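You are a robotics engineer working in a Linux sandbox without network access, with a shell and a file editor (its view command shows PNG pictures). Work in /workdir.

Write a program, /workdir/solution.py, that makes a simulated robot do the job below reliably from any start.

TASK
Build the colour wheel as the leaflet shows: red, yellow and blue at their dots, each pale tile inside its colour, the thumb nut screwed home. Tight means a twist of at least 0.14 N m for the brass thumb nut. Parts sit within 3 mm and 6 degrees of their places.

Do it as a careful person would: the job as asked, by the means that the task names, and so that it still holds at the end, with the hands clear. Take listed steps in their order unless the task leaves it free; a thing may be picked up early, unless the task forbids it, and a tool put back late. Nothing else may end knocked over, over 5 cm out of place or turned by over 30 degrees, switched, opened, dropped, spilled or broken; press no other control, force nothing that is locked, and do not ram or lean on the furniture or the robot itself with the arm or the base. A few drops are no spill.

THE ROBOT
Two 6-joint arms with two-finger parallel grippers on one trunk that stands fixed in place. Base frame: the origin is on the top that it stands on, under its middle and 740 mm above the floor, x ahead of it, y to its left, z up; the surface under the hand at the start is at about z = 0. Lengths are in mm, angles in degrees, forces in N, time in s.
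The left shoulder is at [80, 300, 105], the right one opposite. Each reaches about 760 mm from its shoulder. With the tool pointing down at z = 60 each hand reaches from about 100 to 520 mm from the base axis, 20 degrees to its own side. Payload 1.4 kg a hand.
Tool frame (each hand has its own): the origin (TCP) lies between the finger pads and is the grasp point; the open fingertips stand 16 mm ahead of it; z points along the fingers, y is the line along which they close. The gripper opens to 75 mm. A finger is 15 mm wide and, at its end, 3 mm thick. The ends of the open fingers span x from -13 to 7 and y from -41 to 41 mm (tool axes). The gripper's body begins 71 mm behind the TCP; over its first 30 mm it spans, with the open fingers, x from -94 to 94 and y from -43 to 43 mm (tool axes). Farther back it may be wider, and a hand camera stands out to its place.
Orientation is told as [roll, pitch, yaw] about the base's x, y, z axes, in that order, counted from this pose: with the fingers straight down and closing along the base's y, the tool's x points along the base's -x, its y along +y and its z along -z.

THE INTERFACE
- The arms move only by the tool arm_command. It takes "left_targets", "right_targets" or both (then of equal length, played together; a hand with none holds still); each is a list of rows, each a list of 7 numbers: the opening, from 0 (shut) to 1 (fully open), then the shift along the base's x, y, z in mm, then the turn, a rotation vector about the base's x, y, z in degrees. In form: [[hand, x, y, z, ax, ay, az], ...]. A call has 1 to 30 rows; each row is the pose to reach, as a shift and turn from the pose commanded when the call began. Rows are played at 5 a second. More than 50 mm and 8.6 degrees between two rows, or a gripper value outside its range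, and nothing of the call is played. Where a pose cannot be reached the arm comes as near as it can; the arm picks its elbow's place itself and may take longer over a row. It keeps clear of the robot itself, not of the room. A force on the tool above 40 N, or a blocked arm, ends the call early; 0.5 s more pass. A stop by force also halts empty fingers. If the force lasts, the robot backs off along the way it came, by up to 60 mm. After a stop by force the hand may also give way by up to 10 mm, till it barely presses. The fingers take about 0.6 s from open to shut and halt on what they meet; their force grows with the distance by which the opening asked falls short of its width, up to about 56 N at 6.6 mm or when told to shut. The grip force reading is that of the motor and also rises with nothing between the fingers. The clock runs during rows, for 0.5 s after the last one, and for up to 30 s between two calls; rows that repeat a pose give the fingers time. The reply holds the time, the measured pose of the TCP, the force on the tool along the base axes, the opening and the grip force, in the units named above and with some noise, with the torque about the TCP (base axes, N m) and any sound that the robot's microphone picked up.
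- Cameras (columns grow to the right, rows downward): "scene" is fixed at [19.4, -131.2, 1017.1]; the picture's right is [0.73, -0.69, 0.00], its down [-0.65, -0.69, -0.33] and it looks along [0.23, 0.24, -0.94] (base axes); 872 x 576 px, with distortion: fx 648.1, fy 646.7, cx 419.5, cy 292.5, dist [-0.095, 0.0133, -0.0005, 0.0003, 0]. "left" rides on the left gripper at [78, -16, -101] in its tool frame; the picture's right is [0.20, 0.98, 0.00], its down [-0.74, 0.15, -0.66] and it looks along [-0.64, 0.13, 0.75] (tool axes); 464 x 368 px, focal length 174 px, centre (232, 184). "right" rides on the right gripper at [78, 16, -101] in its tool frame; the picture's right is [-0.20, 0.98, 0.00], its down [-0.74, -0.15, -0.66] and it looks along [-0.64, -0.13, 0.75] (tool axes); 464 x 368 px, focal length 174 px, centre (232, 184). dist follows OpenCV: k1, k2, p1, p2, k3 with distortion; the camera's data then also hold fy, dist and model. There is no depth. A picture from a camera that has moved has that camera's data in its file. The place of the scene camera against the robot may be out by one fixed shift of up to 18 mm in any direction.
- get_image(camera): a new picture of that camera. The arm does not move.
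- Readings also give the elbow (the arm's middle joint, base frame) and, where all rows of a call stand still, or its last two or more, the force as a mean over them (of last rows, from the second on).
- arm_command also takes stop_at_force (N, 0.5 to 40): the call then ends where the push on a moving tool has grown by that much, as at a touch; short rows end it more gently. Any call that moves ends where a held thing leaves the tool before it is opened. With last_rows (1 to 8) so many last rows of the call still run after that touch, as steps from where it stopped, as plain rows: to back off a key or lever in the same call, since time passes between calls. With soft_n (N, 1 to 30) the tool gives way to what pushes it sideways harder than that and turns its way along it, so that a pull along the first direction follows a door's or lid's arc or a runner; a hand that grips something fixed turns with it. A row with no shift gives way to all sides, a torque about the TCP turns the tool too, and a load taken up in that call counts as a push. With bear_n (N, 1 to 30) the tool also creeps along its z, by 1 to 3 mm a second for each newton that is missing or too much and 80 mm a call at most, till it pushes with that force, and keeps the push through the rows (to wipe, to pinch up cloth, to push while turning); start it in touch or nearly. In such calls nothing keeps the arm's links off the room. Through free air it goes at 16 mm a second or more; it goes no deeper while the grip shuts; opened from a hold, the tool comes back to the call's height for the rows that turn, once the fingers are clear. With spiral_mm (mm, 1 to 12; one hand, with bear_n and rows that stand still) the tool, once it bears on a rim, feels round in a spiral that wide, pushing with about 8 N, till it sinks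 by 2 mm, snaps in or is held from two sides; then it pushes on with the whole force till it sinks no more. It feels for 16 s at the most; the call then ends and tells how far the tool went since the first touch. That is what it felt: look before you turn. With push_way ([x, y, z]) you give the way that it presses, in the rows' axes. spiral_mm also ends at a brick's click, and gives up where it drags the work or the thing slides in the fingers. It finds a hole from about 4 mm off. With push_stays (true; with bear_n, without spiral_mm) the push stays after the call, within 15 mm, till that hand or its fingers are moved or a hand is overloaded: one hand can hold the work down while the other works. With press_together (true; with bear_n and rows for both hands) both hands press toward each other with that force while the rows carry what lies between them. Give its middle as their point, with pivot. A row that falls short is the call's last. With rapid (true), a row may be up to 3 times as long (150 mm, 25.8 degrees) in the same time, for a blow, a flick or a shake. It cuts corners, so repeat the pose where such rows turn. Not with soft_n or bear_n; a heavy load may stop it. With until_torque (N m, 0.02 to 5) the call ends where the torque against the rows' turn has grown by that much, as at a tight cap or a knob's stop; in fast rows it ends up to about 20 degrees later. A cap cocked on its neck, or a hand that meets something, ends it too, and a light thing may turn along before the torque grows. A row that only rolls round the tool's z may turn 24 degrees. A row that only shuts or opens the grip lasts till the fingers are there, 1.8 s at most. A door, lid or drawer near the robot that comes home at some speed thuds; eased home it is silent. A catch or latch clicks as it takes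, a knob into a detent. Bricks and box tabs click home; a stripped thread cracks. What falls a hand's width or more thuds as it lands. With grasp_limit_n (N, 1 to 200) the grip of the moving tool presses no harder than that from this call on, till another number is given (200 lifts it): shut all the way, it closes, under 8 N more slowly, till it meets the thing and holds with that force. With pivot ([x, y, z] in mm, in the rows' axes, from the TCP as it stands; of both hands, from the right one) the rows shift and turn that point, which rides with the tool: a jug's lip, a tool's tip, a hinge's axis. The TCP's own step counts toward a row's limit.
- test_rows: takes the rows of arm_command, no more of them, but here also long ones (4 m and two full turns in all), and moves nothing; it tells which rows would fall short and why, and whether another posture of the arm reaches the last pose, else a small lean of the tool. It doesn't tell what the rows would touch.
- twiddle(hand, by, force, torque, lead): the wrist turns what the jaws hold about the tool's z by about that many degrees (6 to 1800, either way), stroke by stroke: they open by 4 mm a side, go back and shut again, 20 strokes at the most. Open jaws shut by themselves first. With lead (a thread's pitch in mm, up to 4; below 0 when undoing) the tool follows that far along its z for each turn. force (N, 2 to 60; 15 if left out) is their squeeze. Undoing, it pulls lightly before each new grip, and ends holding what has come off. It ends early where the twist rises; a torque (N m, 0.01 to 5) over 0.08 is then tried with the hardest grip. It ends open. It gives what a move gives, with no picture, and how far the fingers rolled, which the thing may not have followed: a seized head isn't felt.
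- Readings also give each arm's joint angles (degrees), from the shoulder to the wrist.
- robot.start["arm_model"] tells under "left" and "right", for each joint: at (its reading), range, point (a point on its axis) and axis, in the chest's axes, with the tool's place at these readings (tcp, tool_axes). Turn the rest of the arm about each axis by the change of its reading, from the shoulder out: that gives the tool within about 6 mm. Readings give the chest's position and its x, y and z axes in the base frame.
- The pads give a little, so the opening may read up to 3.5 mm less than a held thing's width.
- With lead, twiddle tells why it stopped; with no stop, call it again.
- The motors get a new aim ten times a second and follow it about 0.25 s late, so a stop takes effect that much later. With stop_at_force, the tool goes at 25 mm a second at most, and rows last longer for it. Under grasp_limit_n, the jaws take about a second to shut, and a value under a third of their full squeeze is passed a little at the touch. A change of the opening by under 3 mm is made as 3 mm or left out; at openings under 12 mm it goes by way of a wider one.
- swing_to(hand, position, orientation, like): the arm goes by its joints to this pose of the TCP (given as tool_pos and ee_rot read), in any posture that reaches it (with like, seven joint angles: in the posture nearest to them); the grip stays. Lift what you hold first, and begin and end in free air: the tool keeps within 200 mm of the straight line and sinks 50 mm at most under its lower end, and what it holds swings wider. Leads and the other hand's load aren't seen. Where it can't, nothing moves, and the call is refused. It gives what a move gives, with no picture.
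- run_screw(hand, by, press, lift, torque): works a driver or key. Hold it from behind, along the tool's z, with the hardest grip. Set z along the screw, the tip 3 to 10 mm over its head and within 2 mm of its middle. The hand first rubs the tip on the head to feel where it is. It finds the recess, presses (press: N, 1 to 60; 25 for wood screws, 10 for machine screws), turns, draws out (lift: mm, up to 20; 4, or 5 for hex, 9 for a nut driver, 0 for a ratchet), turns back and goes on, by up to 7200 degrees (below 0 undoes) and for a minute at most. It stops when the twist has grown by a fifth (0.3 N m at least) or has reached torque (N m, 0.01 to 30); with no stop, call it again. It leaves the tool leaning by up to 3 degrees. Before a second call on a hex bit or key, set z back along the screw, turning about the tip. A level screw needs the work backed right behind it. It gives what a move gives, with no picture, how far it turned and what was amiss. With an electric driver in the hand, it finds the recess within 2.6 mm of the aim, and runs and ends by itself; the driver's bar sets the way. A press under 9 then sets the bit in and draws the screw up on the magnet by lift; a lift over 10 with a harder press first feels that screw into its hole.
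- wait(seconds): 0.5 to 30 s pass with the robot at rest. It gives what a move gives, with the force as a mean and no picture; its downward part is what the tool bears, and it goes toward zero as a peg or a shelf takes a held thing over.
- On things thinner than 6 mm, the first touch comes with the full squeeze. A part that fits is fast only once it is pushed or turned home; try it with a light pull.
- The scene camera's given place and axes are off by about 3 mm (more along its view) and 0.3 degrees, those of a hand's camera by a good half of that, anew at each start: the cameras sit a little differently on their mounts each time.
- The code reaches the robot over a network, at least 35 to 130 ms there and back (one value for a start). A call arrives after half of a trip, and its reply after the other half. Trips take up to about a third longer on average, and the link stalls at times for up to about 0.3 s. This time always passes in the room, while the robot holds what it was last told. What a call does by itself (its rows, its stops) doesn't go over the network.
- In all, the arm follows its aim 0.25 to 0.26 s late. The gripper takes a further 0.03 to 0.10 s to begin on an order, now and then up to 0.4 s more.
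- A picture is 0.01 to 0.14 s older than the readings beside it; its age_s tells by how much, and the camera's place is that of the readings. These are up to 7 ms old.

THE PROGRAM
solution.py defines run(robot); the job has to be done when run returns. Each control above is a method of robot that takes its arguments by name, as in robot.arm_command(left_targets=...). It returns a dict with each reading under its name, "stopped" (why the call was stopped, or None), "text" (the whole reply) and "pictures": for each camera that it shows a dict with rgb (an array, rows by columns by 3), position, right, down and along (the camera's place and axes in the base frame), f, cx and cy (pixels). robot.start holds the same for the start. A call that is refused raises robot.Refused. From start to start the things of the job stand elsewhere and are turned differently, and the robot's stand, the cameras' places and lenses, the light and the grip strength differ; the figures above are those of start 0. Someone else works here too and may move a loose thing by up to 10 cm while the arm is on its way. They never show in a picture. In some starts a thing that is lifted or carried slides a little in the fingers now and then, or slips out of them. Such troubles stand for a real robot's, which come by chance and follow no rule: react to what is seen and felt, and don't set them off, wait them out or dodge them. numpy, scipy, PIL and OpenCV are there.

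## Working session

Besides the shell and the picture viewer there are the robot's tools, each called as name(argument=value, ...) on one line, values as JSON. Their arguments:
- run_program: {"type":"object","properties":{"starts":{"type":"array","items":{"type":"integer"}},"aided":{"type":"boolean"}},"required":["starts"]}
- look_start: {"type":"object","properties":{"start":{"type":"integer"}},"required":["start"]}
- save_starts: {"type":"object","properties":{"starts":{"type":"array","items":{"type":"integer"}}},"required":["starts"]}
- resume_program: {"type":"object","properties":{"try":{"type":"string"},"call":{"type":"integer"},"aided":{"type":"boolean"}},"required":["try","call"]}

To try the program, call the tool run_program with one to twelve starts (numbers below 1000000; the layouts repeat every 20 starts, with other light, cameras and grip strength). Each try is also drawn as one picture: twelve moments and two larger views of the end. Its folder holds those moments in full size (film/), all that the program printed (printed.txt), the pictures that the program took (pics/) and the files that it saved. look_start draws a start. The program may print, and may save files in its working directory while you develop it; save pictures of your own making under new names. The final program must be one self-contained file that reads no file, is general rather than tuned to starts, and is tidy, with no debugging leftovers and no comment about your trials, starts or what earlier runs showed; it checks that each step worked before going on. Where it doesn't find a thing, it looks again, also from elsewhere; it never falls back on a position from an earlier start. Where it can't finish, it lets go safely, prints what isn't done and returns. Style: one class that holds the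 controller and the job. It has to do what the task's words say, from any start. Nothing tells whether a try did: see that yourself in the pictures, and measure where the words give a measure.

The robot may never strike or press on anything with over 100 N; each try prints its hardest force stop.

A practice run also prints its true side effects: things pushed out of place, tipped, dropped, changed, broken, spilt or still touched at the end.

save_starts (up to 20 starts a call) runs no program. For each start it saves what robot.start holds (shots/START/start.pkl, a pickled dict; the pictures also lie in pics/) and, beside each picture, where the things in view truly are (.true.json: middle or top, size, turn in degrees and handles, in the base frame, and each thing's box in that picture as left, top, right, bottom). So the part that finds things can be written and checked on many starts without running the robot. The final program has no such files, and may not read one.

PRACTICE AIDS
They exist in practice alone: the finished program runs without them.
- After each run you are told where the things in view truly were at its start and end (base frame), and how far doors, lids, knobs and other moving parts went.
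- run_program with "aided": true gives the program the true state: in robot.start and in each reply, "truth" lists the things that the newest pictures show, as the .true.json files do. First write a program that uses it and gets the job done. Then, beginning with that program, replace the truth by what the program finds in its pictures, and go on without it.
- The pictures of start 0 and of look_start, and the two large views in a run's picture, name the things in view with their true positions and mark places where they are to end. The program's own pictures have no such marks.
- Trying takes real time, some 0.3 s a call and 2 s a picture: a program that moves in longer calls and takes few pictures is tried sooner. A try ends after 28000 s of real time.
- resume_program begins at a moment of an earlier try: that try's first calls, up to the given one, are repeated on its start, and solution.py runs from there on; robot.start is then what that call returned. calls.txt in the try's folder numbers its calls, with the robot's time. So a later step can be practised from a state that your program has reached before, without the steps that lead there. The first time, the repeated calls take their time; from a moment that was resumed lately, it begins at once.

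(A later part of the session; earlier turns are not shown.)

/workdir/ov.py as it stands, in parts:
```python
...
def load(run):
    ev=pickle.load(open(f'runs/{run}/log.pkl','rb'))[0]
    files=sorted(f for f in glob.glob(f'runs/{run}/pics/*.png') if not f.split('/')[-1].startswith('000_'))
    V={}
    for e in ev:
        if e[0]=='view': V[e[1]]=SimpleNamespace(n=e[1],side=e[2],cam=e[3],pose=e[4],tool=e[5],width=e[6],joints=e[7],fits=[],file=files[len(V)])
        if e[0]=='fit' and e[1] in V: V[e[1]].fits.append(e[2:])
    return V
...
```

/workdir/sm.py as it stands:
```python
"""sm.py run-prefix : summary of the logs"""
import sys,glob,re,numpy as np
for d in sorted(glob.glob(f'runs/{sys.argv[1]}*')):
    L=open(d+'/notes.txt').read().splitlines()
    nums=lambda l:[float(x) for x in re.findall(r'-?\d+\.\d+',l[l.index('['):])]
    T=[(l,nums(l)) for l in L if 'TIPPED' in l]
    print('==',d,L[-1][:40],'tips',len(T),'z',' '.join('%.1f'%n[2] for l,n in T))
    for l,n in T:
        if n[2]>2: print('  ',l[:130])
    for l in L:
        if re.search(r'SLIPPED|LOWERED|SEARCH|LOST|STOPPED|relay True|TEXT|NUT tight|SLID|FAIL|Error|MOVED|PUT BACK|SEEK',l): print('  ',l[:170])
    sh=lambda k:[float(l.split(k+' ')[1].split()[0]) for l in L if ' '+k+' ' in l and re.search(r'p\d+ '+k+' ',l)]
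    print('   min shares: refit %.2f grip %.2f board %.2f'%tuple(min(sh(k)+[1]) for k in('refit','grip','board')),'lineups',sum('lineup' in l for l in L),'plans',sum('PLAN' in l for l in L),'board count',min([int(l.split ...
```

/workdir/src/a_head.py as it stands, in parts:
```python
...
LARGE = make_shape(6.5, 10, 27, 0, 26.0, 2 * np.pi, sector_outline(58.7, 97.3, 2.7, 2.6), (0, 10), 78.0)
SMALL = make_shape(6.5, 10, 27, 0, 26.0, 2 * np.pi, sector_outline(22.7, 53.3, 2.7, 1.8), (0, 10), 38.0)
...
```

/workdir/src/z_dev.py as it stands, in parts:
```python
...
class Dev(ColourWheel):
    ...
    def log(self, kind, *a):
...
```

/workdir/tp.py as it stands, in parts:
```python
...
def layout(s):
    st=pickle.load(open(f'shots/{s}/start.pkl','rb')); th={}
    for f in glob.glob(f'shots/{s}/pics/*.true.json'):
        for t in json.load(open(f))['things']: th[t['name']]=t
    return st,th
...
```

```bash
cd /workdir && python3 sm.py 012 | grep -v -E "SLIPPED|LOWERED" | cut -c1-260; cat tp.py | head -30
```

```text
== runs/012_start24 1301.8 c567 p163 END real 1796.10 tips 15 z -0.6 -0.4 -0.8 -1.2 -0.0 -0.2 7.6 7.8 7.2 -0.4 -0.6 -0.4 -0.8 -0.5 -0.8
    471.1 c205 p74 TIPPED pale blue tile [0.98 0.19 7.63 -0.21 0.05 0.07]
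    482.1 c209 p75 TIPPED pale blue tile [0.13 0.18 7.79 -0.12 -0.08 0.08]
    493.2 c213 p76 TIPPED pale blue tile [0.07 -1.14 7.16 -0.32 -0.20 -0.14]
    113.4 c49 p20 SEARCH thumb nut
    242.6 c106 p41 PLAN large purple tile right cost 3.76 yaw 105.00 lean 0.00 relay True
    315.3 c125 p45 MOVED large purple tile
    432.4 c183 p66 TEXT time_s: 432.4 | left_tool_pos: [328.4, 462.1, 118.9] | left_ee_rot: [2.6, -4.5, 20.6] | left_force: [1.5, 0.6, 0.3] | left_ft_torque: [-0.02, -0.01, 
    433.4 c185 p67 TEXT time_s: 433.4 | left_tool_pos: [328.4, 462.1, 118.9] | left_ee_rot: [2.6, -4.5, 20.6] | left_force: [1.6, 1.2, 0.6] | left_ft_torque: [-0.01, 0.02, 0
    434.6 c186 p67 LOST pale blue tile 0.00 [249.74 -230.85 23.83]
    437.1 c188 p67 SEARCH pale blue tile
    450.5 c195 p70 TEXT time_s: 450.5 | left_tool_pos: [328.2, 462.4, 119.2] | left_ee_rot: [2.6, -4.6, 20.7] | left_force: [2.5, 0.9, 1.6] | left_ft_torque: [-0.01, -0.01, 
    494.5 c214 p76 PUT BACK pale blue tile
    535.0 c234 p82 PLAN pale yellow tile right cost 3.70 yaw 0.00 lean 0.00 relay True
    717.3 c317 p110 PLAN pale orange tile right cost 3.69 yaw -75.00 lean 0.00 relay True
    860.1 c378 p128 PLAN pointer right cost 3.73 yaw 180.00 lean 0.00 relay True
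    934.1 c411 p137 PLAN thumb nut right cost 3.75 yaw -90.00 lean 0.00 relay True
    999.8 c432 p141 MOVED thumb nut
   1286.5 c559 p160 NUT tight True [0.12 0.07 0.07 0.11 0.17 0.19 0.22 0.22] 0.06
   min shares: refit 0.47 grip 0.45 board 0.89 lineups 41 plans 24 board count 115
== runs/012_start25 1041.1 c445 p132 END real 1467.20 tips 12 z 0.1 0.9 -1.0 -0.1 0.3 -0.1 -0.2 -0.4 -0.9 -0.1 0.6 -0.5
   1026.3 c437 p129 NUT tight True [0.15 0.15 0.19 0.16 0.23 0.13 0.17 0.32] 0.09
   min shares: refit 0.68 grip 0.57 board 0.89 lineups 36 plans 15 board count 122
== runs/012_start27 1164.8 c528 p140 END real 1720.13 tips 12 z -0.2 -0.1 -0.2 0.4 -0.3 -1.0 -0.1 -0.8 -0.8 -1.0 -0.3 -1.1
    112.1 c48 p20 PLAN large blue tile left cost 3.78 yaw -75.00 lean 0.00 relay True
    169.5 c67 p24 MOVED large blue tile
    373.4 c158 p56 PLAN large orange tile left cost 3.87 yaw 105.00 lean 0.00 relay True
    593.6 c252 p87 MOVED pale purple tile
    720.3 c306 p106 MOVED spacer
   1127.1 c505 p136 NUT tight False [0.02 0.00 -0.01 0.00 -0.01 0.01 0.00 0.04] 0.06
   1151.3 c520 p137 NUT tight True [0.04 -0.05 0.12 0.13 0.12 0.23 0.20 0.23] 0.06
   min shares: refit 0.41 grip 0.59 board 0.80 lineups 34 plans 20 board count 96
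== runs/012_start28 1075.1 c469 p143 END real 1586.24 tips 13 z -0.3 0.3 4.9 -1.0 -0.8 -0.5 0.0 -0.8 -0.6 -0.7 -0.3 0.5 -1.1
    244.9 c107 p43 TIPPED large red tile [-1.19 -1.84 4.86 -0.24 0.18 -0.18]
    259.3 c114 p45 PLAN large purple tile right cost 3.79 yaw -60.00 lean 0.00 relay True
   1058.9 c461 p140 NUT tight True [0.03 0.09 0.12 0.16 0.17 0.15 0.21 0.30] 0.08
   min shares: refit 0.84 grip 0.78 board 0.91 lineups 39 plans 16 board count 126
== runs/012_start30 1211.3 c523 p164 END real 1775.49 tips 12 z -0.2 -0.1 -0.3 -0.5 -0.2 -0.2 -0.2 -0.9 -0.3 -0.7 -0.5 -1.1
    107.6 c47 p20 SEARCH pale orange tile
    635.3 c272 p100 MOVED pale orange tile
    635.3 c272 p100 SEARCH pale orange tile
    826.0 c350 p128 MOVED pointer
   1197.3 c515 p161 NUT tight True [0.10 0.14 0.11 0.19 0.22 0.06 0.12 0.27] 0.09
   min shares: refit 0.20 grip 0.65 board 0.61 lineups 42 plans 17 board count 126
== runs/012_start31 1057.9 c475 p142 END real 1508.72 tips 17 z -0.9 0.3 0.3 -0.3 -0.3 6.2 6.4 6.7 6.3 7.1 0.3 -0.8 0.1 -0.2 -0.9 0.2 0.1
    348.0 c158 p60 TIPPED large orange tile [-4.56 0.60 6.16 0.07 0.51 -0.03]
    359.1 c162 p61 TIPPED large orange tile [-4.10 0.36 6.37 0.13 0.16 -0.24]
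    370.2 c166 p62 TIPPED large orange tile [-3.18 0.68 6.71 0.15 0.11 -0.10]
    409.9 c184 p67 TIPPED large orange tile [-4.05 0.80 6.30 0.22 0.61 -0.05]
    421.0 c188 p68 TIPPED large orange tile [-4.42 1.83 7.11 0.27 0.58 0.16]
    371.6 c167 p62 PUT BACK large orange tile
   1043.7 c467 p139 NUT tight True [0.16 0.14 0.19 0.13 0.08 0.18 0.15 0.30] 0.09
   min shares: refit 0.80 grip 0.71 board 0.78 lineups 43 plans 16 board count 126
== runs/012_start32 1287.7 c585 p160 END real 1852.17 tips 12 z 0.3 0.2 -0.3 -0.3 -0.1 0.8 0.2 -0.6 0.1 -0.6 -0.1 -0.7
    109.2 c47 p20 SEARCH pale yellow tile
    328.5 c131 p50 PLAN large purple tile right cost 3.81 yaw -75.00 lean 0.00 relay True
    792.0 c343 p124 PLAN pointer right cost 4.12 yaw 0.00 lean 0.00 relay True
    837.7 c361 p128 MOVED pointer
    875.2 c379 p134 PLAN thumb nut right cost 3.88 yaw -90.00 lean 0.00 relay True
    934.2 c398 p138 MOVED thumb nut
   1246.7 c559 p156 NUT tight False [0.00 0.00 -0.04 -0.01 0.01 0.04 0.02 0.00] 0.06
   1274.0 c577 p157 NUT tight True [0.05 0.07 0.11 0.18 0.18 0.24 0.23 0.44] 0.06
   min shares: refit 0.26 grip 0.64 board 0.86 lineups 41 plans 20 board count 117
== runs/012_start34 1076.2 c492 p129 END real 1613.05 tips 12 z -0.3 -0.0 -0.2 -0.5 0.1 0.3 0.2 -1.0 -1.0 -0.8 -0.5 -0.5
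   1029.9 c464 p125 NUT tight False [0.01 0.03 0.02 -0.04 0.01 0.00 0.04 0.04] 0.06
   1060.8 c484 p126 NUT tight True [0.08 0.09 0.15 0.15 0.18 0.25 0.19 0.31] 0.07
   min shares: refit 0.67 grip 0.79 board 0.92 lineups 32 plans 15 board count 125
== runs/012_start35 1002.3 c450 p139 END real 1506.02 tips 12 z -0.6 -0.7 -0.7 -1.4 -0.0 1.0 -0.4 0.9 0.1 -0.3 -0.7 -0.1
    988.3 c442 p136 NUT tight True [0.11 0.18 0.19 0.09 0.10 0.15 0.23 0.30] 0.07
   min shares: refit 0.73 grip 0.71 board 0.86 lineups 42 plans 15 board count 131
== runs/012_start36  990.7 c450 p137 END real 1413.53 tips 12 z -0.1 -0.1 -1.2 -0.9 -0.3 0.2 -0.2 0.5 -0.5 -0.6 -0.2 -0.2
    220.1 c101 p39 MOVED large purple tile
    973.9 c441 p134 NUT tight True [-0.10 0.05 0.08 0.09 0.19 0.16 0.21 0.20] 0.07
   min shares: refit 0.15 grip 0.67 board 0.91 lineups 40 plans 16 board count 116
== runs/012_start38 1063.2 c496 p132 END real 1627.47 tips 12 z 0.5 -0.3 -0.2 -0.4 -0.8 0.4 -0.8 -0.1 0.3 0.4 -1.0 -0.1
   1023.6 c472 p128 NUT tight False [-0.02 -0.03 -0.02 -0.03 -0.02 0.00 0.00 0.06] 0.06
   1049.0 c488 p129 NUT tight True [-0.01 0.11 0.04 0.14 0.12 0.19 0.20 0.22] 0.06
   min shares: refit 0.76 grip 0.70 board 0.90 lineups 36 plans 15 board count 127
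== runs/012_start39 1070.2 c495 p130 END real 1641.01 tips 12 z -0.1 -0.2 -0.1 0.0 -0.2 0.4 0.1 -0.9 -0.4 -0.4 0.3 -0.2
    455.5 c196 p71 MOVED pale red tile
    455.5 c196 p71 SEARCH pale red tile
   1031.3 c471 p126 NUT tight False [0.01 0.02 -0.04 0.01 -0.03 0.02 0.05 0.04] 0.07
   1056.1 c487 p127 NUT tight True [-0.06 0.12 0.10 0.10 0.16 0.19 0.20 0.22] 0.07
   min shares: refit 0.20 grip 0.69 board 0.91 lineups 32 plans 16 board count 126
import pickle,json,glob,time
exec(open('src/a_head.py').read()+open('src/b_arm.py').read())
np.set_printoptions(precision=1,suppress=True,linewidth=190)
def layout(s):
    st=pickle.load(open(f'shots/{s}/start.pkl','rb')); th={}
    for f in glob.glob(f'shots/{s}/pics/*.true.json'):
        for t in json.load(open(f))['things']: th[t['name']]=t
    return st,th
if __name__=='__main__':
  for s in (0,2,4,7,8,9,11,12,15,16,18):
    st,th=layout(s); arms=[describe_arm(st,h) for h in ('left','right')]
    b=th['colour wheel board']; B=level_pose(*b['centre'][:2],22,(b['yaw']+90)*DEG); out=[]; t0=time.time()
    for size,shape in (('large',LARGE),('small pale',SMALL)):
        for c in TILE_ORDER:
            t=th[f'{size} {c} tile']; P=level_pose(*t['centre'][:2],4,(t['yaw']+90)*DEG)
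            S=B@level_pose(0,0,0,POCKETS[c]*DEG)@level_pose(shape.seat_radius,0,-10,0); res='--'
            arm=arms[int(P[1,3]<B[1,3])]
            for lean in (0,10,20,30):
                n=0
                for yaw in np.arange(-180,180,15):
                    if shape is SMALL and abs(yaw)>125: continue
                    G=grasp_of(shape,yaw*DEG,lean*DEG)
                    if leeway(arm,joints_for(arm,moved(S@G,(0,0,16))))>5*DEG and leeway(arm,joints_for(arm,moved(P@G,(0,0,16))))>5*DEG: n+=1
                if n: res='%d(%d)'%(lean,n); break
            out.append('%7s'%res)
    print('%2d'%s,*out,'%.0fs'%(time.time()-t0))
```

```bash
cd /workdir && python3 - <<'E'
import pickle
ev=pickle.load(open('runs/012_start24/log.pkl','rb'))[0]
for e in ev:
    if e[0]=='call' and e[1] in (183,185,195):
        print(e[1],e[5]['text'][600:]); print(e[5].keys())
E
grep -n -E " c(17[5-9]|18[0-9]|19[0-9]) " runs/012_start24/notes.txt | cut -c1-220; cat start0/*.txt 2>/dev/null | head; ls start0 start0/pics
```

```text
183  as far as the arm can: row 2 (row 2: the arm would meet the robot's body; short by 5.0 mm and 1.0 degrees)
right joints allow a turn about the tool's z of: [140.0, -120.0]
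chest position: [-0.2, -0.0, 104.8]
chest axes: [[1.0, 0.0, 0.0], [0.0, 1.0, 0.0], [0.0, 0.0, 1.0]]
dict_keys(['stopped', 'text', 'time_s', 'left_tool_pos', 'left_ee_rot', 'left_force', 'left_ft_torque', 'left_width', 'left_gripper_force', 'left_joint angles', 'left_elbow', 'right_tool_pos', 'right_ee_rot', 'right_force', 'right_ft_torque', 'right_width', 'right_gripper_force', 'right_joint angles', 'right_elbow', 'right hand out of reach, approached as far as the arm can', "right joints allow a turn about the tool's z of", 'chest position', 'chest axes'])
185 as far as the arm can: row 2 (row 2: the arm would meet the robot's body; short by 7.0 mm and 2.0 degrees)
right joints allow a turn about the tool's z of: [140.0, -120.0]
chest position: [-0.2, -0.0, 104.8]
chest axes: [[1.0, 0.0, 0.0], [0.0, 1.0, 0.0], [0.0, 0.0, 1.0]]
dict_keys(['stopped', 'text', 'time_s', 'left_tool_pos', 'left_ee_rot', 'left_force', 'left_ft_torque', 'left_width', 'left_gripper_force', 'left_joint angles', 'left_elbow', 'right_tool_pos', 'right_ee_rot', 'right_force', 'right_ft_torque', 'right_width', 'right_gripper_force', 'right_joint angles', 'right_elbow', 'right hand out of reach, approached as far as the arm can', "right joints allow a turn about the tool's z of", 'chest position', 'chest axes'])
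195  as far as the arm can: row 4 (row 4: the arm would meet the robot's body; short by 6.0 mm and 1.0 degrees)
right joints allow a turn about the tool's z of: [130.0, -120.0]
chest position: [-0.2, -0.0, 104.8]
chest axes: [[1.0, 0.0, 0.0], [0.0, 1.0, 0.0], [0.0, 0.0, 1.0]]
dict_keys(['stopped', 'text', 'time_s', 'left_tool_pos', 'left_ee_rot', 'left_force', 'left_ft_torque', 'left_width', 'left_gripper_force', 'left_joint angles', 'left_elbow', 'right_tool_pos', 'right_ee_rot', 'right_force', 'right_ft_torque', 'right_width', 'right_gripper_force', 'right_joint angles', 'right_elbow', 'right hand out of reach, approached as far as the arm can', "right joints allow a turn about the tool's z of", 'chest position', 'chest axes'])
189: 416.0 c175 p64 ease miss [-0.93 -0.26 -0.22 -0.27 0.11 -0.05] F [-0.20 0.40 0.50]
190: 416.0 c175 p64 TIPPED large orange tile [-0.03 -1.05 -0.22 -0.20 -0.21 -0.05]
191: 418.5 c178 p65 board 0.97 255 [345.96 106.92 19.84] [-0.30 0.04 -7.42]
192: 418.5 c178 p65 seated large orange tile 0.67 130 [0.28 -0.26 -0.02 -0.01 -0.30 -0.20] loose 0.82 [1.53 -1.55 -1.54 -2.54 -3.48 -0.61] 0.07
193: 418.5 c178 p65 CHECKPOINT before pale blue tile
194: 418.5 c178 p65 PLAN pale blue tile right cost 3.39 yaw -45.00 lean 20.00 relay False
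195: 431.3 c182 p66 refit 0.94 124 [3.24 -1.59 0.50] z 3.27 [217.07 0.21 0.65] 0.25
196: 432.4 c183 p66 TEXT time_s: 432.4 | left_tool_pos: [328.4, 462.1, 118.9] | left_ee_rot: [2.6, -4.5, 20.6] | left_force: [1.5, 0.6, 0.3] | left_ft_torque: [-0.02, -0.01, -0.03] | left_width: 23.4 | left_gripper_force
197: 432.4 c183 p66 ease miss [-2.20 -2.17 16.37 -1.28 0.33 1.22] F [0.70 1.60 1.30]
198: 432.4 c184 p67 refit 0.96 121 [-0.65 0.04 0.54] z 3.82 [215.20 0.26 0.64] 0.07
199: 433.4 c185 p67 TEXT time_s: 433.4 | left_tool_pos: [328.4, 462.1, 118.9] | left_ee_rot: [2.6, -4.5, 20.6] | left_force: [1.6, 1.2, 0.6] | left_ft_torque: [-0.01, 0.02, 0.0] | left_width: 23.4 | left_gripper_force: 0
200: 433.4 c185 p67 ease miss [-0.23 0.20 27.01 -1.15 0.04 0.77] F [0.40 -1.60 2.00]
201: 434.6 c186 p67 shut 0.00 touched True z 23.82 seen 3.82 off [0.44 0.46 0.01]
202: 434.6 c186 p67 LOST pale blue tile 0.00 [249.74 -230.85 23.83]
203: 437.1 c188 p67 SEARCH pale blue tile
204: 439.8 c190 p68   saw pale blue tile 0.97 [244.84 -230.30 4.75] 67.75 [215.78 0.23 0.95] 0.09
205: 439.8 c190 p68 PLAN pale blue tile right cost 3.39 yaw -45.00 lean 20.00 relay False
206: 444.9 c192 p69 refit 0.97 124 [3.46 -2.89 -1.13] z 3.60 [221.68 0.19 0.80] 0.47
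207: 449.1 c193 p69 ease miss [-0.94 0.42 22.51 -1.23 0.64 0.81] F [-0.40 -0.30 0.00]
208: 449.1 c194 p70 refit 0.93 121 [0.19 0.42 0.11] z 3.72 [214.54 0.23 0.61] 0.14
209: 450.5 c195 p70 TEXT time_s: 450.5 | left_tool_pos: [328.2, 462.4, 119.2] | left_ee_rot: [2.6, -4.6, 20.7] | left_force: [2.5, 0.9, 1.6] | left_ft_torque: [-0.01, -0.01, -0.03] | left_width: 23.4 | left_gripper_force
210: 450.5 c195 p70 ease miss [1.08 1.18 17.60 -1.14 0.21 0.02] F [0.70 1.10 1.60]
211: 451.6 c196 p70 shut 11.30 touched True z 14.32 seen 3.72 off [-0.23 -0.00 0.68]
212: 453.0 c198 p71 grip 0.49 76 change [0.26 0.55 -0.08 -0.65 0.79 2.62] at [9.28 0.57 24.43] loose 0.52 [7.83 -0.36 39.00] [-0.65 20.34 -1.22] true dz -9.1 tilt 2
start0:
pics

start0/pics:
000_left.json
000_left.png
000_right.json
000_right.png
000_scene.json
000_scene.png
```

```bash
cd /workdir && cat > cd3.py <<'E'
import pickle,numpy as np,cv2,collections
np.set_printoptions(precision=2,suppress=True,linewidth=190)
rows=pickle.load(open('tmp/cd2.pkl','rb'))
print(len(rows))
for name in ['pale orange tile','pale yellow tile','pale red tile','pale blue tile','pale purple tile','pale green tile','large orange tile','large yellow tile','large red tile']:
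    R=[r for r in rows if r['name']==name]
    M=np.array([np.median(r['S'],0) for r in R]); W=np.array([r['white'] for r in R])
    print(name,len(R))
    mn=(M/W).min(1)
    for lo,hi in zip(*(lambda q:(q[:-1],q[1:]))(np.percentile(mn,[0,20,50,70,85,92,97,100]))):
        k=(mn>=lo)&(mn<=hi); m=(M/W)[k]
        hsv=cv2.cvtColor((m/255).astype(np.float32)[None],cv2.COLOR_RGB2HSV)[0]
        h=(hsv[:,0]+60)%360-60
        print('   n',k.sum(),'raw',np.median(M[k],0),'hue',np.percentile(h,[2,50,98]),'sat',np.percentile(hsv[:,1],[2,50,98]))
E
python3 cd3.py
```

```text
3062
pale orange tile 155
   n 31 raw [139.94  94.87  58.41] hue [22.29 26.66 28.99] sat [0.41 0.53 0.59]
   n 47 raw [179.75 129.37  84.39] hue [15.87 27.41 32.72] sat [0.35 0.48 0.55]
   n 31 raw [217.84 158.59 102.35] hue [19.2  28.46 30.41] sat [0.39 0.48 0.54]
   n 23 raw [234.06 174.81 122.48] hue [27.2  28.99 33.17] sat [0.38 0.44 0.49]
   n 11 raw [252.65 192.91 137.2 ] hue [27.51 29.23 32.44] sat [0.38 0.41 0.43]
   n 8 raw [254.16 207.53 152.99] hue [30.84 35.29 47.37] sat [0.29 0.33 0.38]
   n 5 raw [254.47 224.07 158.47] hue [43.94 53.85 67.65] sat [0.13 0.23 0.27]
pale yellow tile 160
   n 32 raw [150.6  138.29  91.58] hue [41.83 49.43 52.47] sat [0.28 0.32 0.39]
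   n 48 raw [205.79 194.36 136.93] hue [46.62 51.96 54.92] sat [0.25 0.29 0.34]
   n 32 raw [228.44 220.18 155.51] hue [50.01 53.83 57.52] sat [0.22 0.26 0.32]
   n 24 raw [245.88 234.99 172.74] hue [53.33 55.59 62.88] sat [0.2  0.24 0.27]
   n 11 raw [254.33 252.77 179.08] hue [56.9  64.8  73.06] sat [0.19 0.2  0.24]
   n 8 raw [254.45 253.68 196.56] hue [66.   67.3  85.19] sat [0.14 0.17 0.21]
   n 5 raw [254.83 254.83 222.01] hue [ 69.97  88.74 201.99] sat [0.04 0.05 0.16]
pale red tile 126
   n 26 raw [167.64 114.68 105.86] hue [-3.69  0.39  7.91] sat [0.27 0.3  0.35]
   n 38 raw [195.1  136.4  128.08] hue [-5.4   0.43  7.55] sat [0.26 0.29 0.35]
   n 25 raw [227.96 161.42 150.27] hue [-6.91 -0.16  6.43] sat [0.24 0.27 0.32]
   n 19 raw [242.46 180.69 174.36] hue [-7.45 -1.06  4.42] sat [0.19 0.23 0.28]
   n 9 raw [253.38 194.13 183.55] hue [-7.34 -3.62 10.05] sat [0.19 0.22 0.23]
   n 7 raw [253.96 201.56 183.55] hue [-4.73 -1.75 10.32] sat [0.17 0.18 0.19]
   n 4 raw [254.5  216.02 200.25] hue [  4.6    7.07 275.5 ] sat [0.03 0.12 0.15]
pale blue tile 136
   n 28 raw [ 93.   104.47 119.68] hue [210.64 216.36 227.89] sat [0.19 0.28 0.33]
   n 41 raw [118.5  132.23 152.94] hue [213.3  217.18 221.66] sat [0.2  0.3  0.36]
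   n 27 raw [149.22 166.24 194.56] hue [144.03 218.11 226.4 ] sat [0.11 0.3  0.34]
   n 20 raw [171.12 190.09 213.48] hue [212.46 217.02 223.78] sat [0.2  0.27 0.32]
   n 10 raw [180.52 205.84 244.3 ] hue [207.63 216.99 219.93] sat [0.21 0.27 0.3 ]
   n 6 raw [205.41 225.72 249.92] hue [214.62 216.66 222.25] sat [0.19 0.26 0.3 ]
   n 5 raw [216.71 243.59 254.18] hue [196.4  216.9  229.26] sat [0.1  0.17 0.24]
pale purple tile 146
   n 30 raw [135.05 107.   132.48] hue [-53.85 270.4  296.57] sat [0.15 0.22 0.26]
   n 44 raw [177.9  152.17 184.14] hue [219.13 266.88 283.33] sat [0.19 0.23 0.25]
   n 29 raw [196.28 167.84 204.22] hue [261.85 267.01 282.35] sat [0.2  0.23 0.25]
   n 22 raw [213.92 182.11 216.95] hue [261.98 268.33 282.96] sat [0.18 0.21 0.25]
   n 10 raw [226.43 194.4  219.57] hue [263.92 268.26 279.34] sat [0.16 0.2  0.23]
   n 7 raw [243.26 203.97 241.06] hue [-14.26 265.52 280.44] sat [0.17 0.2  0.23]
   n 5 raw [251.92 208.98 243.21] hue [261.6  272.68 277.07] sat [0.16 0.19 0.23]
pale green tile 151
   n 31 raw [118.5  137.4  102.03] hue [ 84.7  108.89 125.8 ] sat [0.19 0.22 0.26]
   n 46 raw [141.43 168.32 130.92] hue [106.4  123.19 133.98] sat [0.18 0.21 0.23]
   n 31 raw [157.78 191.66 148.57] hue [110.27 126.22 136.15] sat [0.19 0.21 0.22]
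   n 23 raw [170.26 204.73 155.26] hue [112.42 124.69 134.9 ] sat [0.17 0.2  0.21]
   n 11 raw [187.59 219.04 165.52] hue [110.22 128.2  134.45] sat [0.18 0.2  0.21]
   n 8 raw [197.12 231.28 173.61] hue [ 98.08 121.76 131.86] sat [0.17 0.19 0.23]
   n 5 raw [217.93 246.25 188.09] hue [101.09 105.62 119.28] sat [0.16 0.2  0.21]
large orange tile 148
   n 30 raw [156.01  82.8   34.38] hue [21.34 22.91 24.75] sat [0.71 0.75 0.82]
   n 44 raw [207.47 109.71  47.27] hue [20.7  23.84 26.07] sat [0.69 0.75 0.78]
   n 29 raw [218.02 120.77  55.94] hue [20.95 23.26 25.52] sat [0.66 0.72 0.76]
   n 22 raw [229.96 129.72  63.13] hue [21.47 23.6  28.12] sat [0.65 0.7  0.73]
   n 11 raw [243.74 138.65  71.66] hue [23.59 24.14 28.85] sat [0.67 0.68 0.7 ]
   n 7 raw [253.34 148.05  75.08] hue [23.02 24.53 29.46] sat [0.63 0.66 0.67]
   n 5 raw [254.69 156.19  79.7 ] hue [24.66 27.46 28.53] sat [0.62 0.63 0.63]
large yellow tile 132
   n 27 raw [218.48 180.3   43.71] hue [46.65 49.21 50.19] sat [0.74 0.77 0.83]
   n 39 raw [229.14 192.82  52.93] hue [47.52 49.29 50.47] sat [0.71 0.75 0.77]
   n 26 raw [232.86 201.11  62.21] hue [48.45 49.79 53.08] sat [0.67 0.72 0.74]
   n 20 raw [251.53 215.75  70.11] hue [49.58 51.51 60.9 ] sat [0.65 0.68 0.71]
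   n 9 raw [253.16 228.49  82.42] hue [51.2  53.22 62.16] sat [0.62 0.64 0.66]
   n 7 raw [253.64 228.07  95.87] hue [50.96 51.72 60.22] sat [0.57 0.58 0.62]
   n 4 raw [253.11 237.25 110.46] hue [50.88 57.6  67.  ] sat [0.47 0.51 0.58]
large red tile 157
   n 32 raw [129.7   44.47  40.4 ] hue [0.04 1.48 4.07] sat [0.59 0.65 0.76]
   n 47 raw [185.67  60.11  55.64] hue [-3.28  0.1   2.37] sat [0.61 0.68 0.74]
   n 32 raw [191.14  68.36  67.44] hue [-3.1  -1.36  1.44] sat [0.59 0.65 0.68]
   n 23 raw [219.9   77.16  76.59] hue [-3.07 -1.5   1.37] sat [0.57 0.63 0.66]
   n 11 raw [231.5   91.53  88.99] hue [-3.16 -1.77  1.6 ] sat [0.57 0.62 0.64]
   n 8 raw [242.45  98.12  97.93] hue [-2.82 -1.91  0.5 ] sat [0.52 0.58 0.62]
   n 5 raw [254.04 114.22 106.94] hue [-3.82 -2.56  0.74] sat [0.43 0.5  0.58]
```

```bash
cd /workdir && python3 - <<'E'
from tp import *
for s in range(20):
    st,th=layout(s)
    if s==0: print(list(th)); print(th['colour wheel board']); print([ (k,v) for k,v in th.items() if 'leaf' in k or 'tray' in k])
    P=np.array([t['centre'][:2] for k,t in th.items() if 'board' not in k])
    print(s,np.array(th['colour wheel board']['centre'][:2]),len(P),'x',P[:,0].min(),np.sort(P[:,0])[-3:],'y',P[:,1].min(),P[:,1].max())
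E
```

```text
['colour wheel board', 'large red tile', 'large orange tile', 'large yellow tile', 'large green tile', 'large blue tile', 'large purple tile', 'small pale red tile', 'small pale orange tile', 'small pale yellow tile', 'small pale green tile', 'small pale blue tile', 'small pale purple tile', 'wooden spacer', 'black pointer', 'brass thumb nut']
{'name': 'colour wheel board', 'centre': [374.0, 117.0, 34.0], 'size': [232.0, 232.0, 69.0], 'yaw': -89.0, 'tilt': 0, 'foot_top_z': [0.0, 69.0], 'box': [0, 0, 180, 161]}
[]
0 [374. 117.] 15 x 249.0 [454. 456. 468.] y -288.0 431.0
1 [339.  -5.] 15 x 235.0 [437. 442. 447.] y -380.0 343.0
2 [253. 106.] 15 x 194.0 [393. 396. 410.] y -299.0 427.0
3 [335.  -5.] 15 x 231.0 [439. 444. 456.] y -375.0 330.0
4 [349. 107.] 15 x 247.0 [451. 454. 468.] y -292.0 431.0
5 [270.  17.] 15 x 189.0 [392. 404. 418.] y -376.0 331.0
6 [268.  48.] 15 x 195.0 [399. 404. 418.] y -340.0 381.0
7 [ 331. -102.] 15 x 250.0 [450. 454. 455.] y -482.0 234.0
8 [323.  88.] 15 x 251.0 [452. 465. 467.] y -272.0 412.0
9 [358.  -6.] 15 x 235.0 [437. 443. 450.] y -370.0 322.0
10 [313.   4.] 15 x 245.0 [452. 454. 468.] y -390.0 331.0
11 [351. -52.] 15 x 249.0 [448. 452. 457.] y -435.0 274.0
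12 [362.  59.] 15 x 260.0 [462. 464. 465.] y -313.0 387.0
13 [343.  -2.] 15 x 252.0 [454. 454. 457.] y -395.0 335.0
14 [294.  -2.] 15 x 196.0 [398. 404. 418.] y -375.0 331.0
15 [374.  45.] 15 x 239.0 [441. 449. 459.] y -338.0 371.0
16 [298.  50.] 15 x 239.0 [440. 443. 447.] y -327.0 390.0
17 [250.  53.] 15 x 196.0 [383. 393. 399.] y -323.0 366.0
18 [309.   3.] 15 x 241.0 [443. 445. 460.] y -400.0 326.0
19 [305.   2.] 15 x 258.0 [450. 465. 467.] y -372.0 332.0
```

```bash
cd /workdir && cat > cd4.py <<'E'
import pickle,numpy as np,cv2,collections,itertools
np.set_printoptions(precision=2,suppress=True,linewidth=190)
rows=pickle.load(open('tmp/cd2.pkl','rb'))
wrap=lambda a,p:(a+p/2)%p-p/2
T={'large':dict(blue=(223,.62),green=(133,.51),orange=(23,.74),purple=(268,.51),red=(0,.65),yellow=(49,.74)),
   'pale':dict(blue=(217,.28),green=(121,.2),orange=(27,.48),purple=(270,.22),red=(0,.28),yellow=(52,.29))}
def col(r,mode):
    S=r['S']
    if mode&1:
        S=S[np.argsort(S.max(1))]; S=S[:max(len(S)//4+1,(S.max(1)<248).sum())]
    rgb=np.median(S,0)
    g=np.array(list(itertools.product(*[(1,1.08,1.16,1.24) if l>248 and mode&2 else (1,) for l in rgb])))
    hsv=cv2.cvtColor((rgb*g/r['white']/255).astype(np.float32)[None],cv2.COLOR_RGB2HSV)[0]
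    return np.c_[hsv,(((g-1)/.2)**2).sum(1)]
def mis(t,c):
    sp=16 if 90<t[0]<320 else 8
    return ((wrap(c[:,0]-t[0],360)/sp)**2+((c[:,1]-t[1])/.09)**2+c[:,3]).min()
for mode in range(4):
    out=[]
    for r in rows:
        w=r['name'].split()
        if w[0] not in T: continue
        c=col(r,mode); m={k:mis(t,c) for k,t in T[w[0]].items()}
        own=m.pop(w[1]); out.append((own,min(m.values())-own,r['run'],r['n'],r['name'],r['kind'],round(r['w'],2),np.median(r['S'],0)))
    o=np.array([x[:2] for x in out])
    print(mode,'own pct',np.percentile(o[:,0],[50,90,99,99.7,100]),'margin',np.percentile(o[:,1],[0,.3,1,5]),(o[:,1]<0).sum(),(o[:,0]>16).sum())
    if mode==3:
        for x in out:
            if x[0]>8 or x[1]<2: print('  %.1f %.1f'%x[:2],*x[2:])
# false fits
for s,k in (('?LARGE','large'),('?SMALL','pale')):
    F=[(min(mis(t,col(r,3)) for t in T[k].values()),r['w'],r['run'],r['n'],r['pos']) for r in rows if r['name']==s and r['w']>.58]
    print(s,len(F)); 
    for f in F:
        if f[0]<16: print('   %.1f %.2f'%f[:2],*f[2:])
E
python3 cd4.py | head -90; grep -h " shut " runs/012*/notes.txt | awk '{print $9-$11, $7}' | sort -g | awk '{a[NR]=$0} END{for(i=1;i<=6;i++)print a[i]; print "..",a[int(NR/2)]; for(i=NR-6;i<=NR;i++)print a[i]}'
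```

```text
0 own pct [  0.16   1.17   8.71  25.76 405.95] margin [-398.47  -22.23   -5.1     6.79] 20 11
1 own pct [  0.15   1.08   9.86  35.31 122.87] margin [-122.69  -33.64   -5.33    6.75] 27 10
2 own pct [ 0.16  0.95  4.62  6.84 95.12] margin [-84.1   -2.4    0.53   5.42] 14 1
3 own pct [  0.15   1.01   8.29  31.02 122.87] margin [-122.69  -29.68   -3.83    6.4 ] 24 8
  3.6 0.2 008_start0 73 pale yellow tile refit 0.96 [254.76 247.78 182.38]
  10.7 -10.4 008_start0 74 pale yellow tile refit 0.95 [254.31 247.47 177.87]
  1.2 1.7 008_start0 20 pale orange tile survey 0.96 [254.65 208.06 144.13]
  0.7 1.8 008_start13 60 pale yellow tile grip 0.83 [254.34 254.06 183.93]
  18.4 -10.5 008_start13 69 pale purple tile refit 0.9 [243.26 200.85 232.04]
  15.2 -15.1 008_start13 83 pale orange tile grip 0.77 [131.54  96.31  86.24]
  9.7 -4.8 008_start13 18 pale blue tile survey 0.98 [214.3  236.58 252.44]
  1.5 1.8 008_start3 20 pale yellow tile survey 0.95 [254.43 253.53 206.56]
  3.0 -2.3 008_start3 20 pale orange tile survey 0.92 [254.6  247.13 189.2 ]
  95.1 -84.1 008_start9 56 pale blue tile grip 0.7 [143.85 139.75 125.62]
  76.3 -75.1 012_start25 61 pale blue tile refit 0.97 [199.73 228.08 253.65]
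  122.9 -122.7 012_start25 62 pale blue tile refit 0.88 [179.96 205.5  252.04]
  14.6 -13.3 012_start25 18 pale blue tile survey 0.93 [209.61 225.3  252.95]
  4.6 -0.1 012_start28 25 pale orange tile survey 0.97 [244.25 206.29 156.46]
  70.6 -68.4 012_start30 68 pale blue tile refit 0.68 [202.29 226.14 249.62]
  0.7 1.8 012_start30 76 pale yellow tile grip 0.65 [254.75 254.69 198.19]
  8.2 -6.7 012_start30 119 pale orange tile grip 0.85 [170.43 122.3  104.52]
  7.7 -0.5 012_start30 10 large yellow tile survey 0.58 [251.31 230.59 117.79]
  1.0 0.6 012_start30 17 pale orange tile survey 0.91 [254.88 236.28 162.07]
  105.2 -96.2 012_start30 18 pale blue tile survey 0.83 [246.52 254.47 254.65]
  1.1 0.2 012_start30 19 pale blue tile survey 0.77 [254.64 254.81 254.41]
  2.8 1.7 012_start30 19 pale yellow tile survey 0.72 [173.84 149.35  97.86]
  4.3 -3.3 012_start30 20 pale orange tile survey 0.92 [254.78 254.82 204.73]
  16.1 -14.2 012_start32 86 pale yellow tile refit 0.82 [254.07 222.54 144.26]
  7.8 -6.1 012_start32 92 pale red tile refit 0.76 [253.   203.14 183.55]
  6.1 -3.4 012_start32 93 pale red tile refit 0.83 [253.38 194.13 177.39]
  35.9 -35.2 012_start32 99 pale purple tile refit 0.83 [238.74 196.39 228.68]
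  13.1 3.8 012_start32 101 pale purple tile grip 0.91 [253.92 213.25 249.74]
  11.7 8.6 012_start32 102 pale purple tile grip 0.91 [251.92 208.98 243.21]
  10.1 -4.4 012_start32 105 pale green tile refit 0.9 [217.93 246.25 184.01]
  8.4 0.7 012_start32 7 pale green tile survey 0.77 [229.08 252.78 190.29]
  4.4 -1.6 012_start32 17 pale yellow tile survey 0.86 [254.57 236.94 170.39]
  9.7 -9.1 012_start32 19 pale yellow tile survey 0.87 [252.36 231.07 167.55]
  1.0 1.3 012_start32 20 pale orange tile survey 0.89 [254.47 217.   153.06]
  7.9 -7.6 012_start35 63 pale blue tile refit 0.81 [171.1  206.25 251.26]
  4.0 1.5 012_start36 79 pale red tile refit 0.94 [246.92 178.73 180.41]
  15.8 -15.3 012_start36 80 pale red tile refit 0.91 [248.99 180.   182.53]
  2.8 1.7 012_start38 65 pale yellow tile refit 0.88 [254.04 248.86 174.84]
  0.6 1.9 012_start38 66 pale yellow tile grip 0.73 [254.33 242.27 174.25]
?LARGE 54
   13.4 0.58 008_start0 7 [409.57 185.96   9.64]
   15.6 0.60 008_start0 17 [412.58  49.     9.77]
   5.3 0.59 008_start1 18 [ 415.43 -216.12    4.65]
   15.3 0.60 008_start2 8 [292.07 174.13   8.43]
   15.4 0.65 008_start2 17 [327.15 111.32  11.86]
   14.2 0.62 008_start2 17 [284.86  46.41   5.13]
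   15.0 0.63 008_start2 17 [166.68 118.94   5.14]
   11.5 0.71 008_start2 19 [291.23  44.58   6.98]
   16.0 0.65 008_start2 19 [217.83 187.25   4.47]
   12.7 0.59 008_start2 19 [212.29  47.8    7.29]
   14.9 0.63 008_start2 20 [287.68  42.72   9.48]
   13.0 0.60 008_start3 8 [299.45  47.11  -1.09]
   12.8 0.60 008_start9 17 [396.98 -74.91   9.54]
   14.1 0.59 012_start27 8 [299.16 -41.25  -0.57]
   13.8 0.61 012_start28 8 [288.67 146.11  -1.16]
   15.2 0.64 012_start28 17 [360.78  21.46   3.74]
   16.0 0.59 012_start28 18 [405.61  91.33   4.22]
   15.1 0.65 012_start28 19 [282.66  24.74  11.71]
   15.9 0.60 012_start28 19 [283.47 160.19   3.67]
   15.0 0.66 012_start28 20 [398.42 122.61   7.25]
   10.9 0.60 012_start34 8 [319.42  69.38   7.52]
   11.4 0.59 012_start34 18 [338.38 -62.94   7.84]
   13.4 0.60 012_start35 7 [442.57  81.12   6.83]
   0.1 0.97 012_start36 17 [ 439.95 -183.25    0.7 ]
   0.0 0.68 012_start36 18 [ 437.24 -182.71    3.18]
   0.0 0.74 012_start36 20 [ 439.86 -184.64   -0.09]
?SMALL 30
   3.6 0.68 008_start2 17 [264.57  85.75   3.64]
   1.9 0.59 008_start2 17 [286.87 120.93   3.25]
   2.1 0.71 008_start2 18 [235.13  88.36   1.8 ]
   1.9 0.69 008_start2 18 [215.05 117.97   4.91]
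   1.3 0.63 008_start2 18 [269.95  82.59   5.79]
   1.7 0.61 008_start2 18 [276.7  157.36   4.04]
   1.1 0.64 008_start2 19 [242.65 153.38   1.17]
   2.1 0.62 008_start2 19 [214.76 118.12   8.12]
   2.9 0.61 008_start2 19 [273.78  80.15   5.74]
   2.6 0.63 008_start2 20 [236.1   88.61   3.9 ]
   1.5 0.61 008_start2 20 [272.28  82.23   5.28]
   1.0 0.61 008_start2 20 [311.14 169.13   4.51]
   3.6 0.60 008_start2 20 [293.44 114.32   5.87]
   1.6 0.79 012_start28 17 [341.43  55.43   4.41]
   2.8 0.73 012_start28 17 [303.31  56.93   2.96]
   2.2 0.61 012_start28 18 [365.63  92.36   3.79]
   7.1 0.60 012_start28 18 [340.88 126.34   4.25]
   3.9 0.60 012_start28 18 [307.65  60.12   2.39]
   1.3 0.74 012_start28 19 [285.03  90.5    6.31]
-3.38 True
-3.37 True
-2.92 True
-2.88 True
-2.48 True
-2.14 True
.. 1.16 True
3.96 True
4.03 True
4.44 True
4.72 True
5.9 True
10.6 True
20 True
```

```bash
cd /workdir && ls runs/012_start24 runs/012_start24/film | head -50; ls runs/012_start24/pics | head -12; head -c 1500 runs/012_start24/printed.txt; head -5 runs/012_start24/calls.txt
```

```text
runs/012_start24:
calls.txt
film
film.png
log.pkl
notes.txt
pics
printed.txt
solution.py

runs/012_start24/film:
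00_0s.png
01_43s.png
02_83s.png
03_129s.png
04_188s.png
05_287s.png
06_409s.png
07_580s.png
08_818s.png
09_962s.png
10_1126s.png
11_1302s.png
000_left.json
000_left.png
000_right.json
000_right.png
000_scene.json
000_scene.png
002_left.json
002_left.png
005_left.json
005_left.png
007_left.json
007_left.png
The colour wheel is built and its nut is tight.
time 1301.8 placed 15
1 3.2 s arm_command
2 3.2 s get_image
3 8.1 s arm_command
4 8.1 s get_image
5 12.2 s arm_command
```

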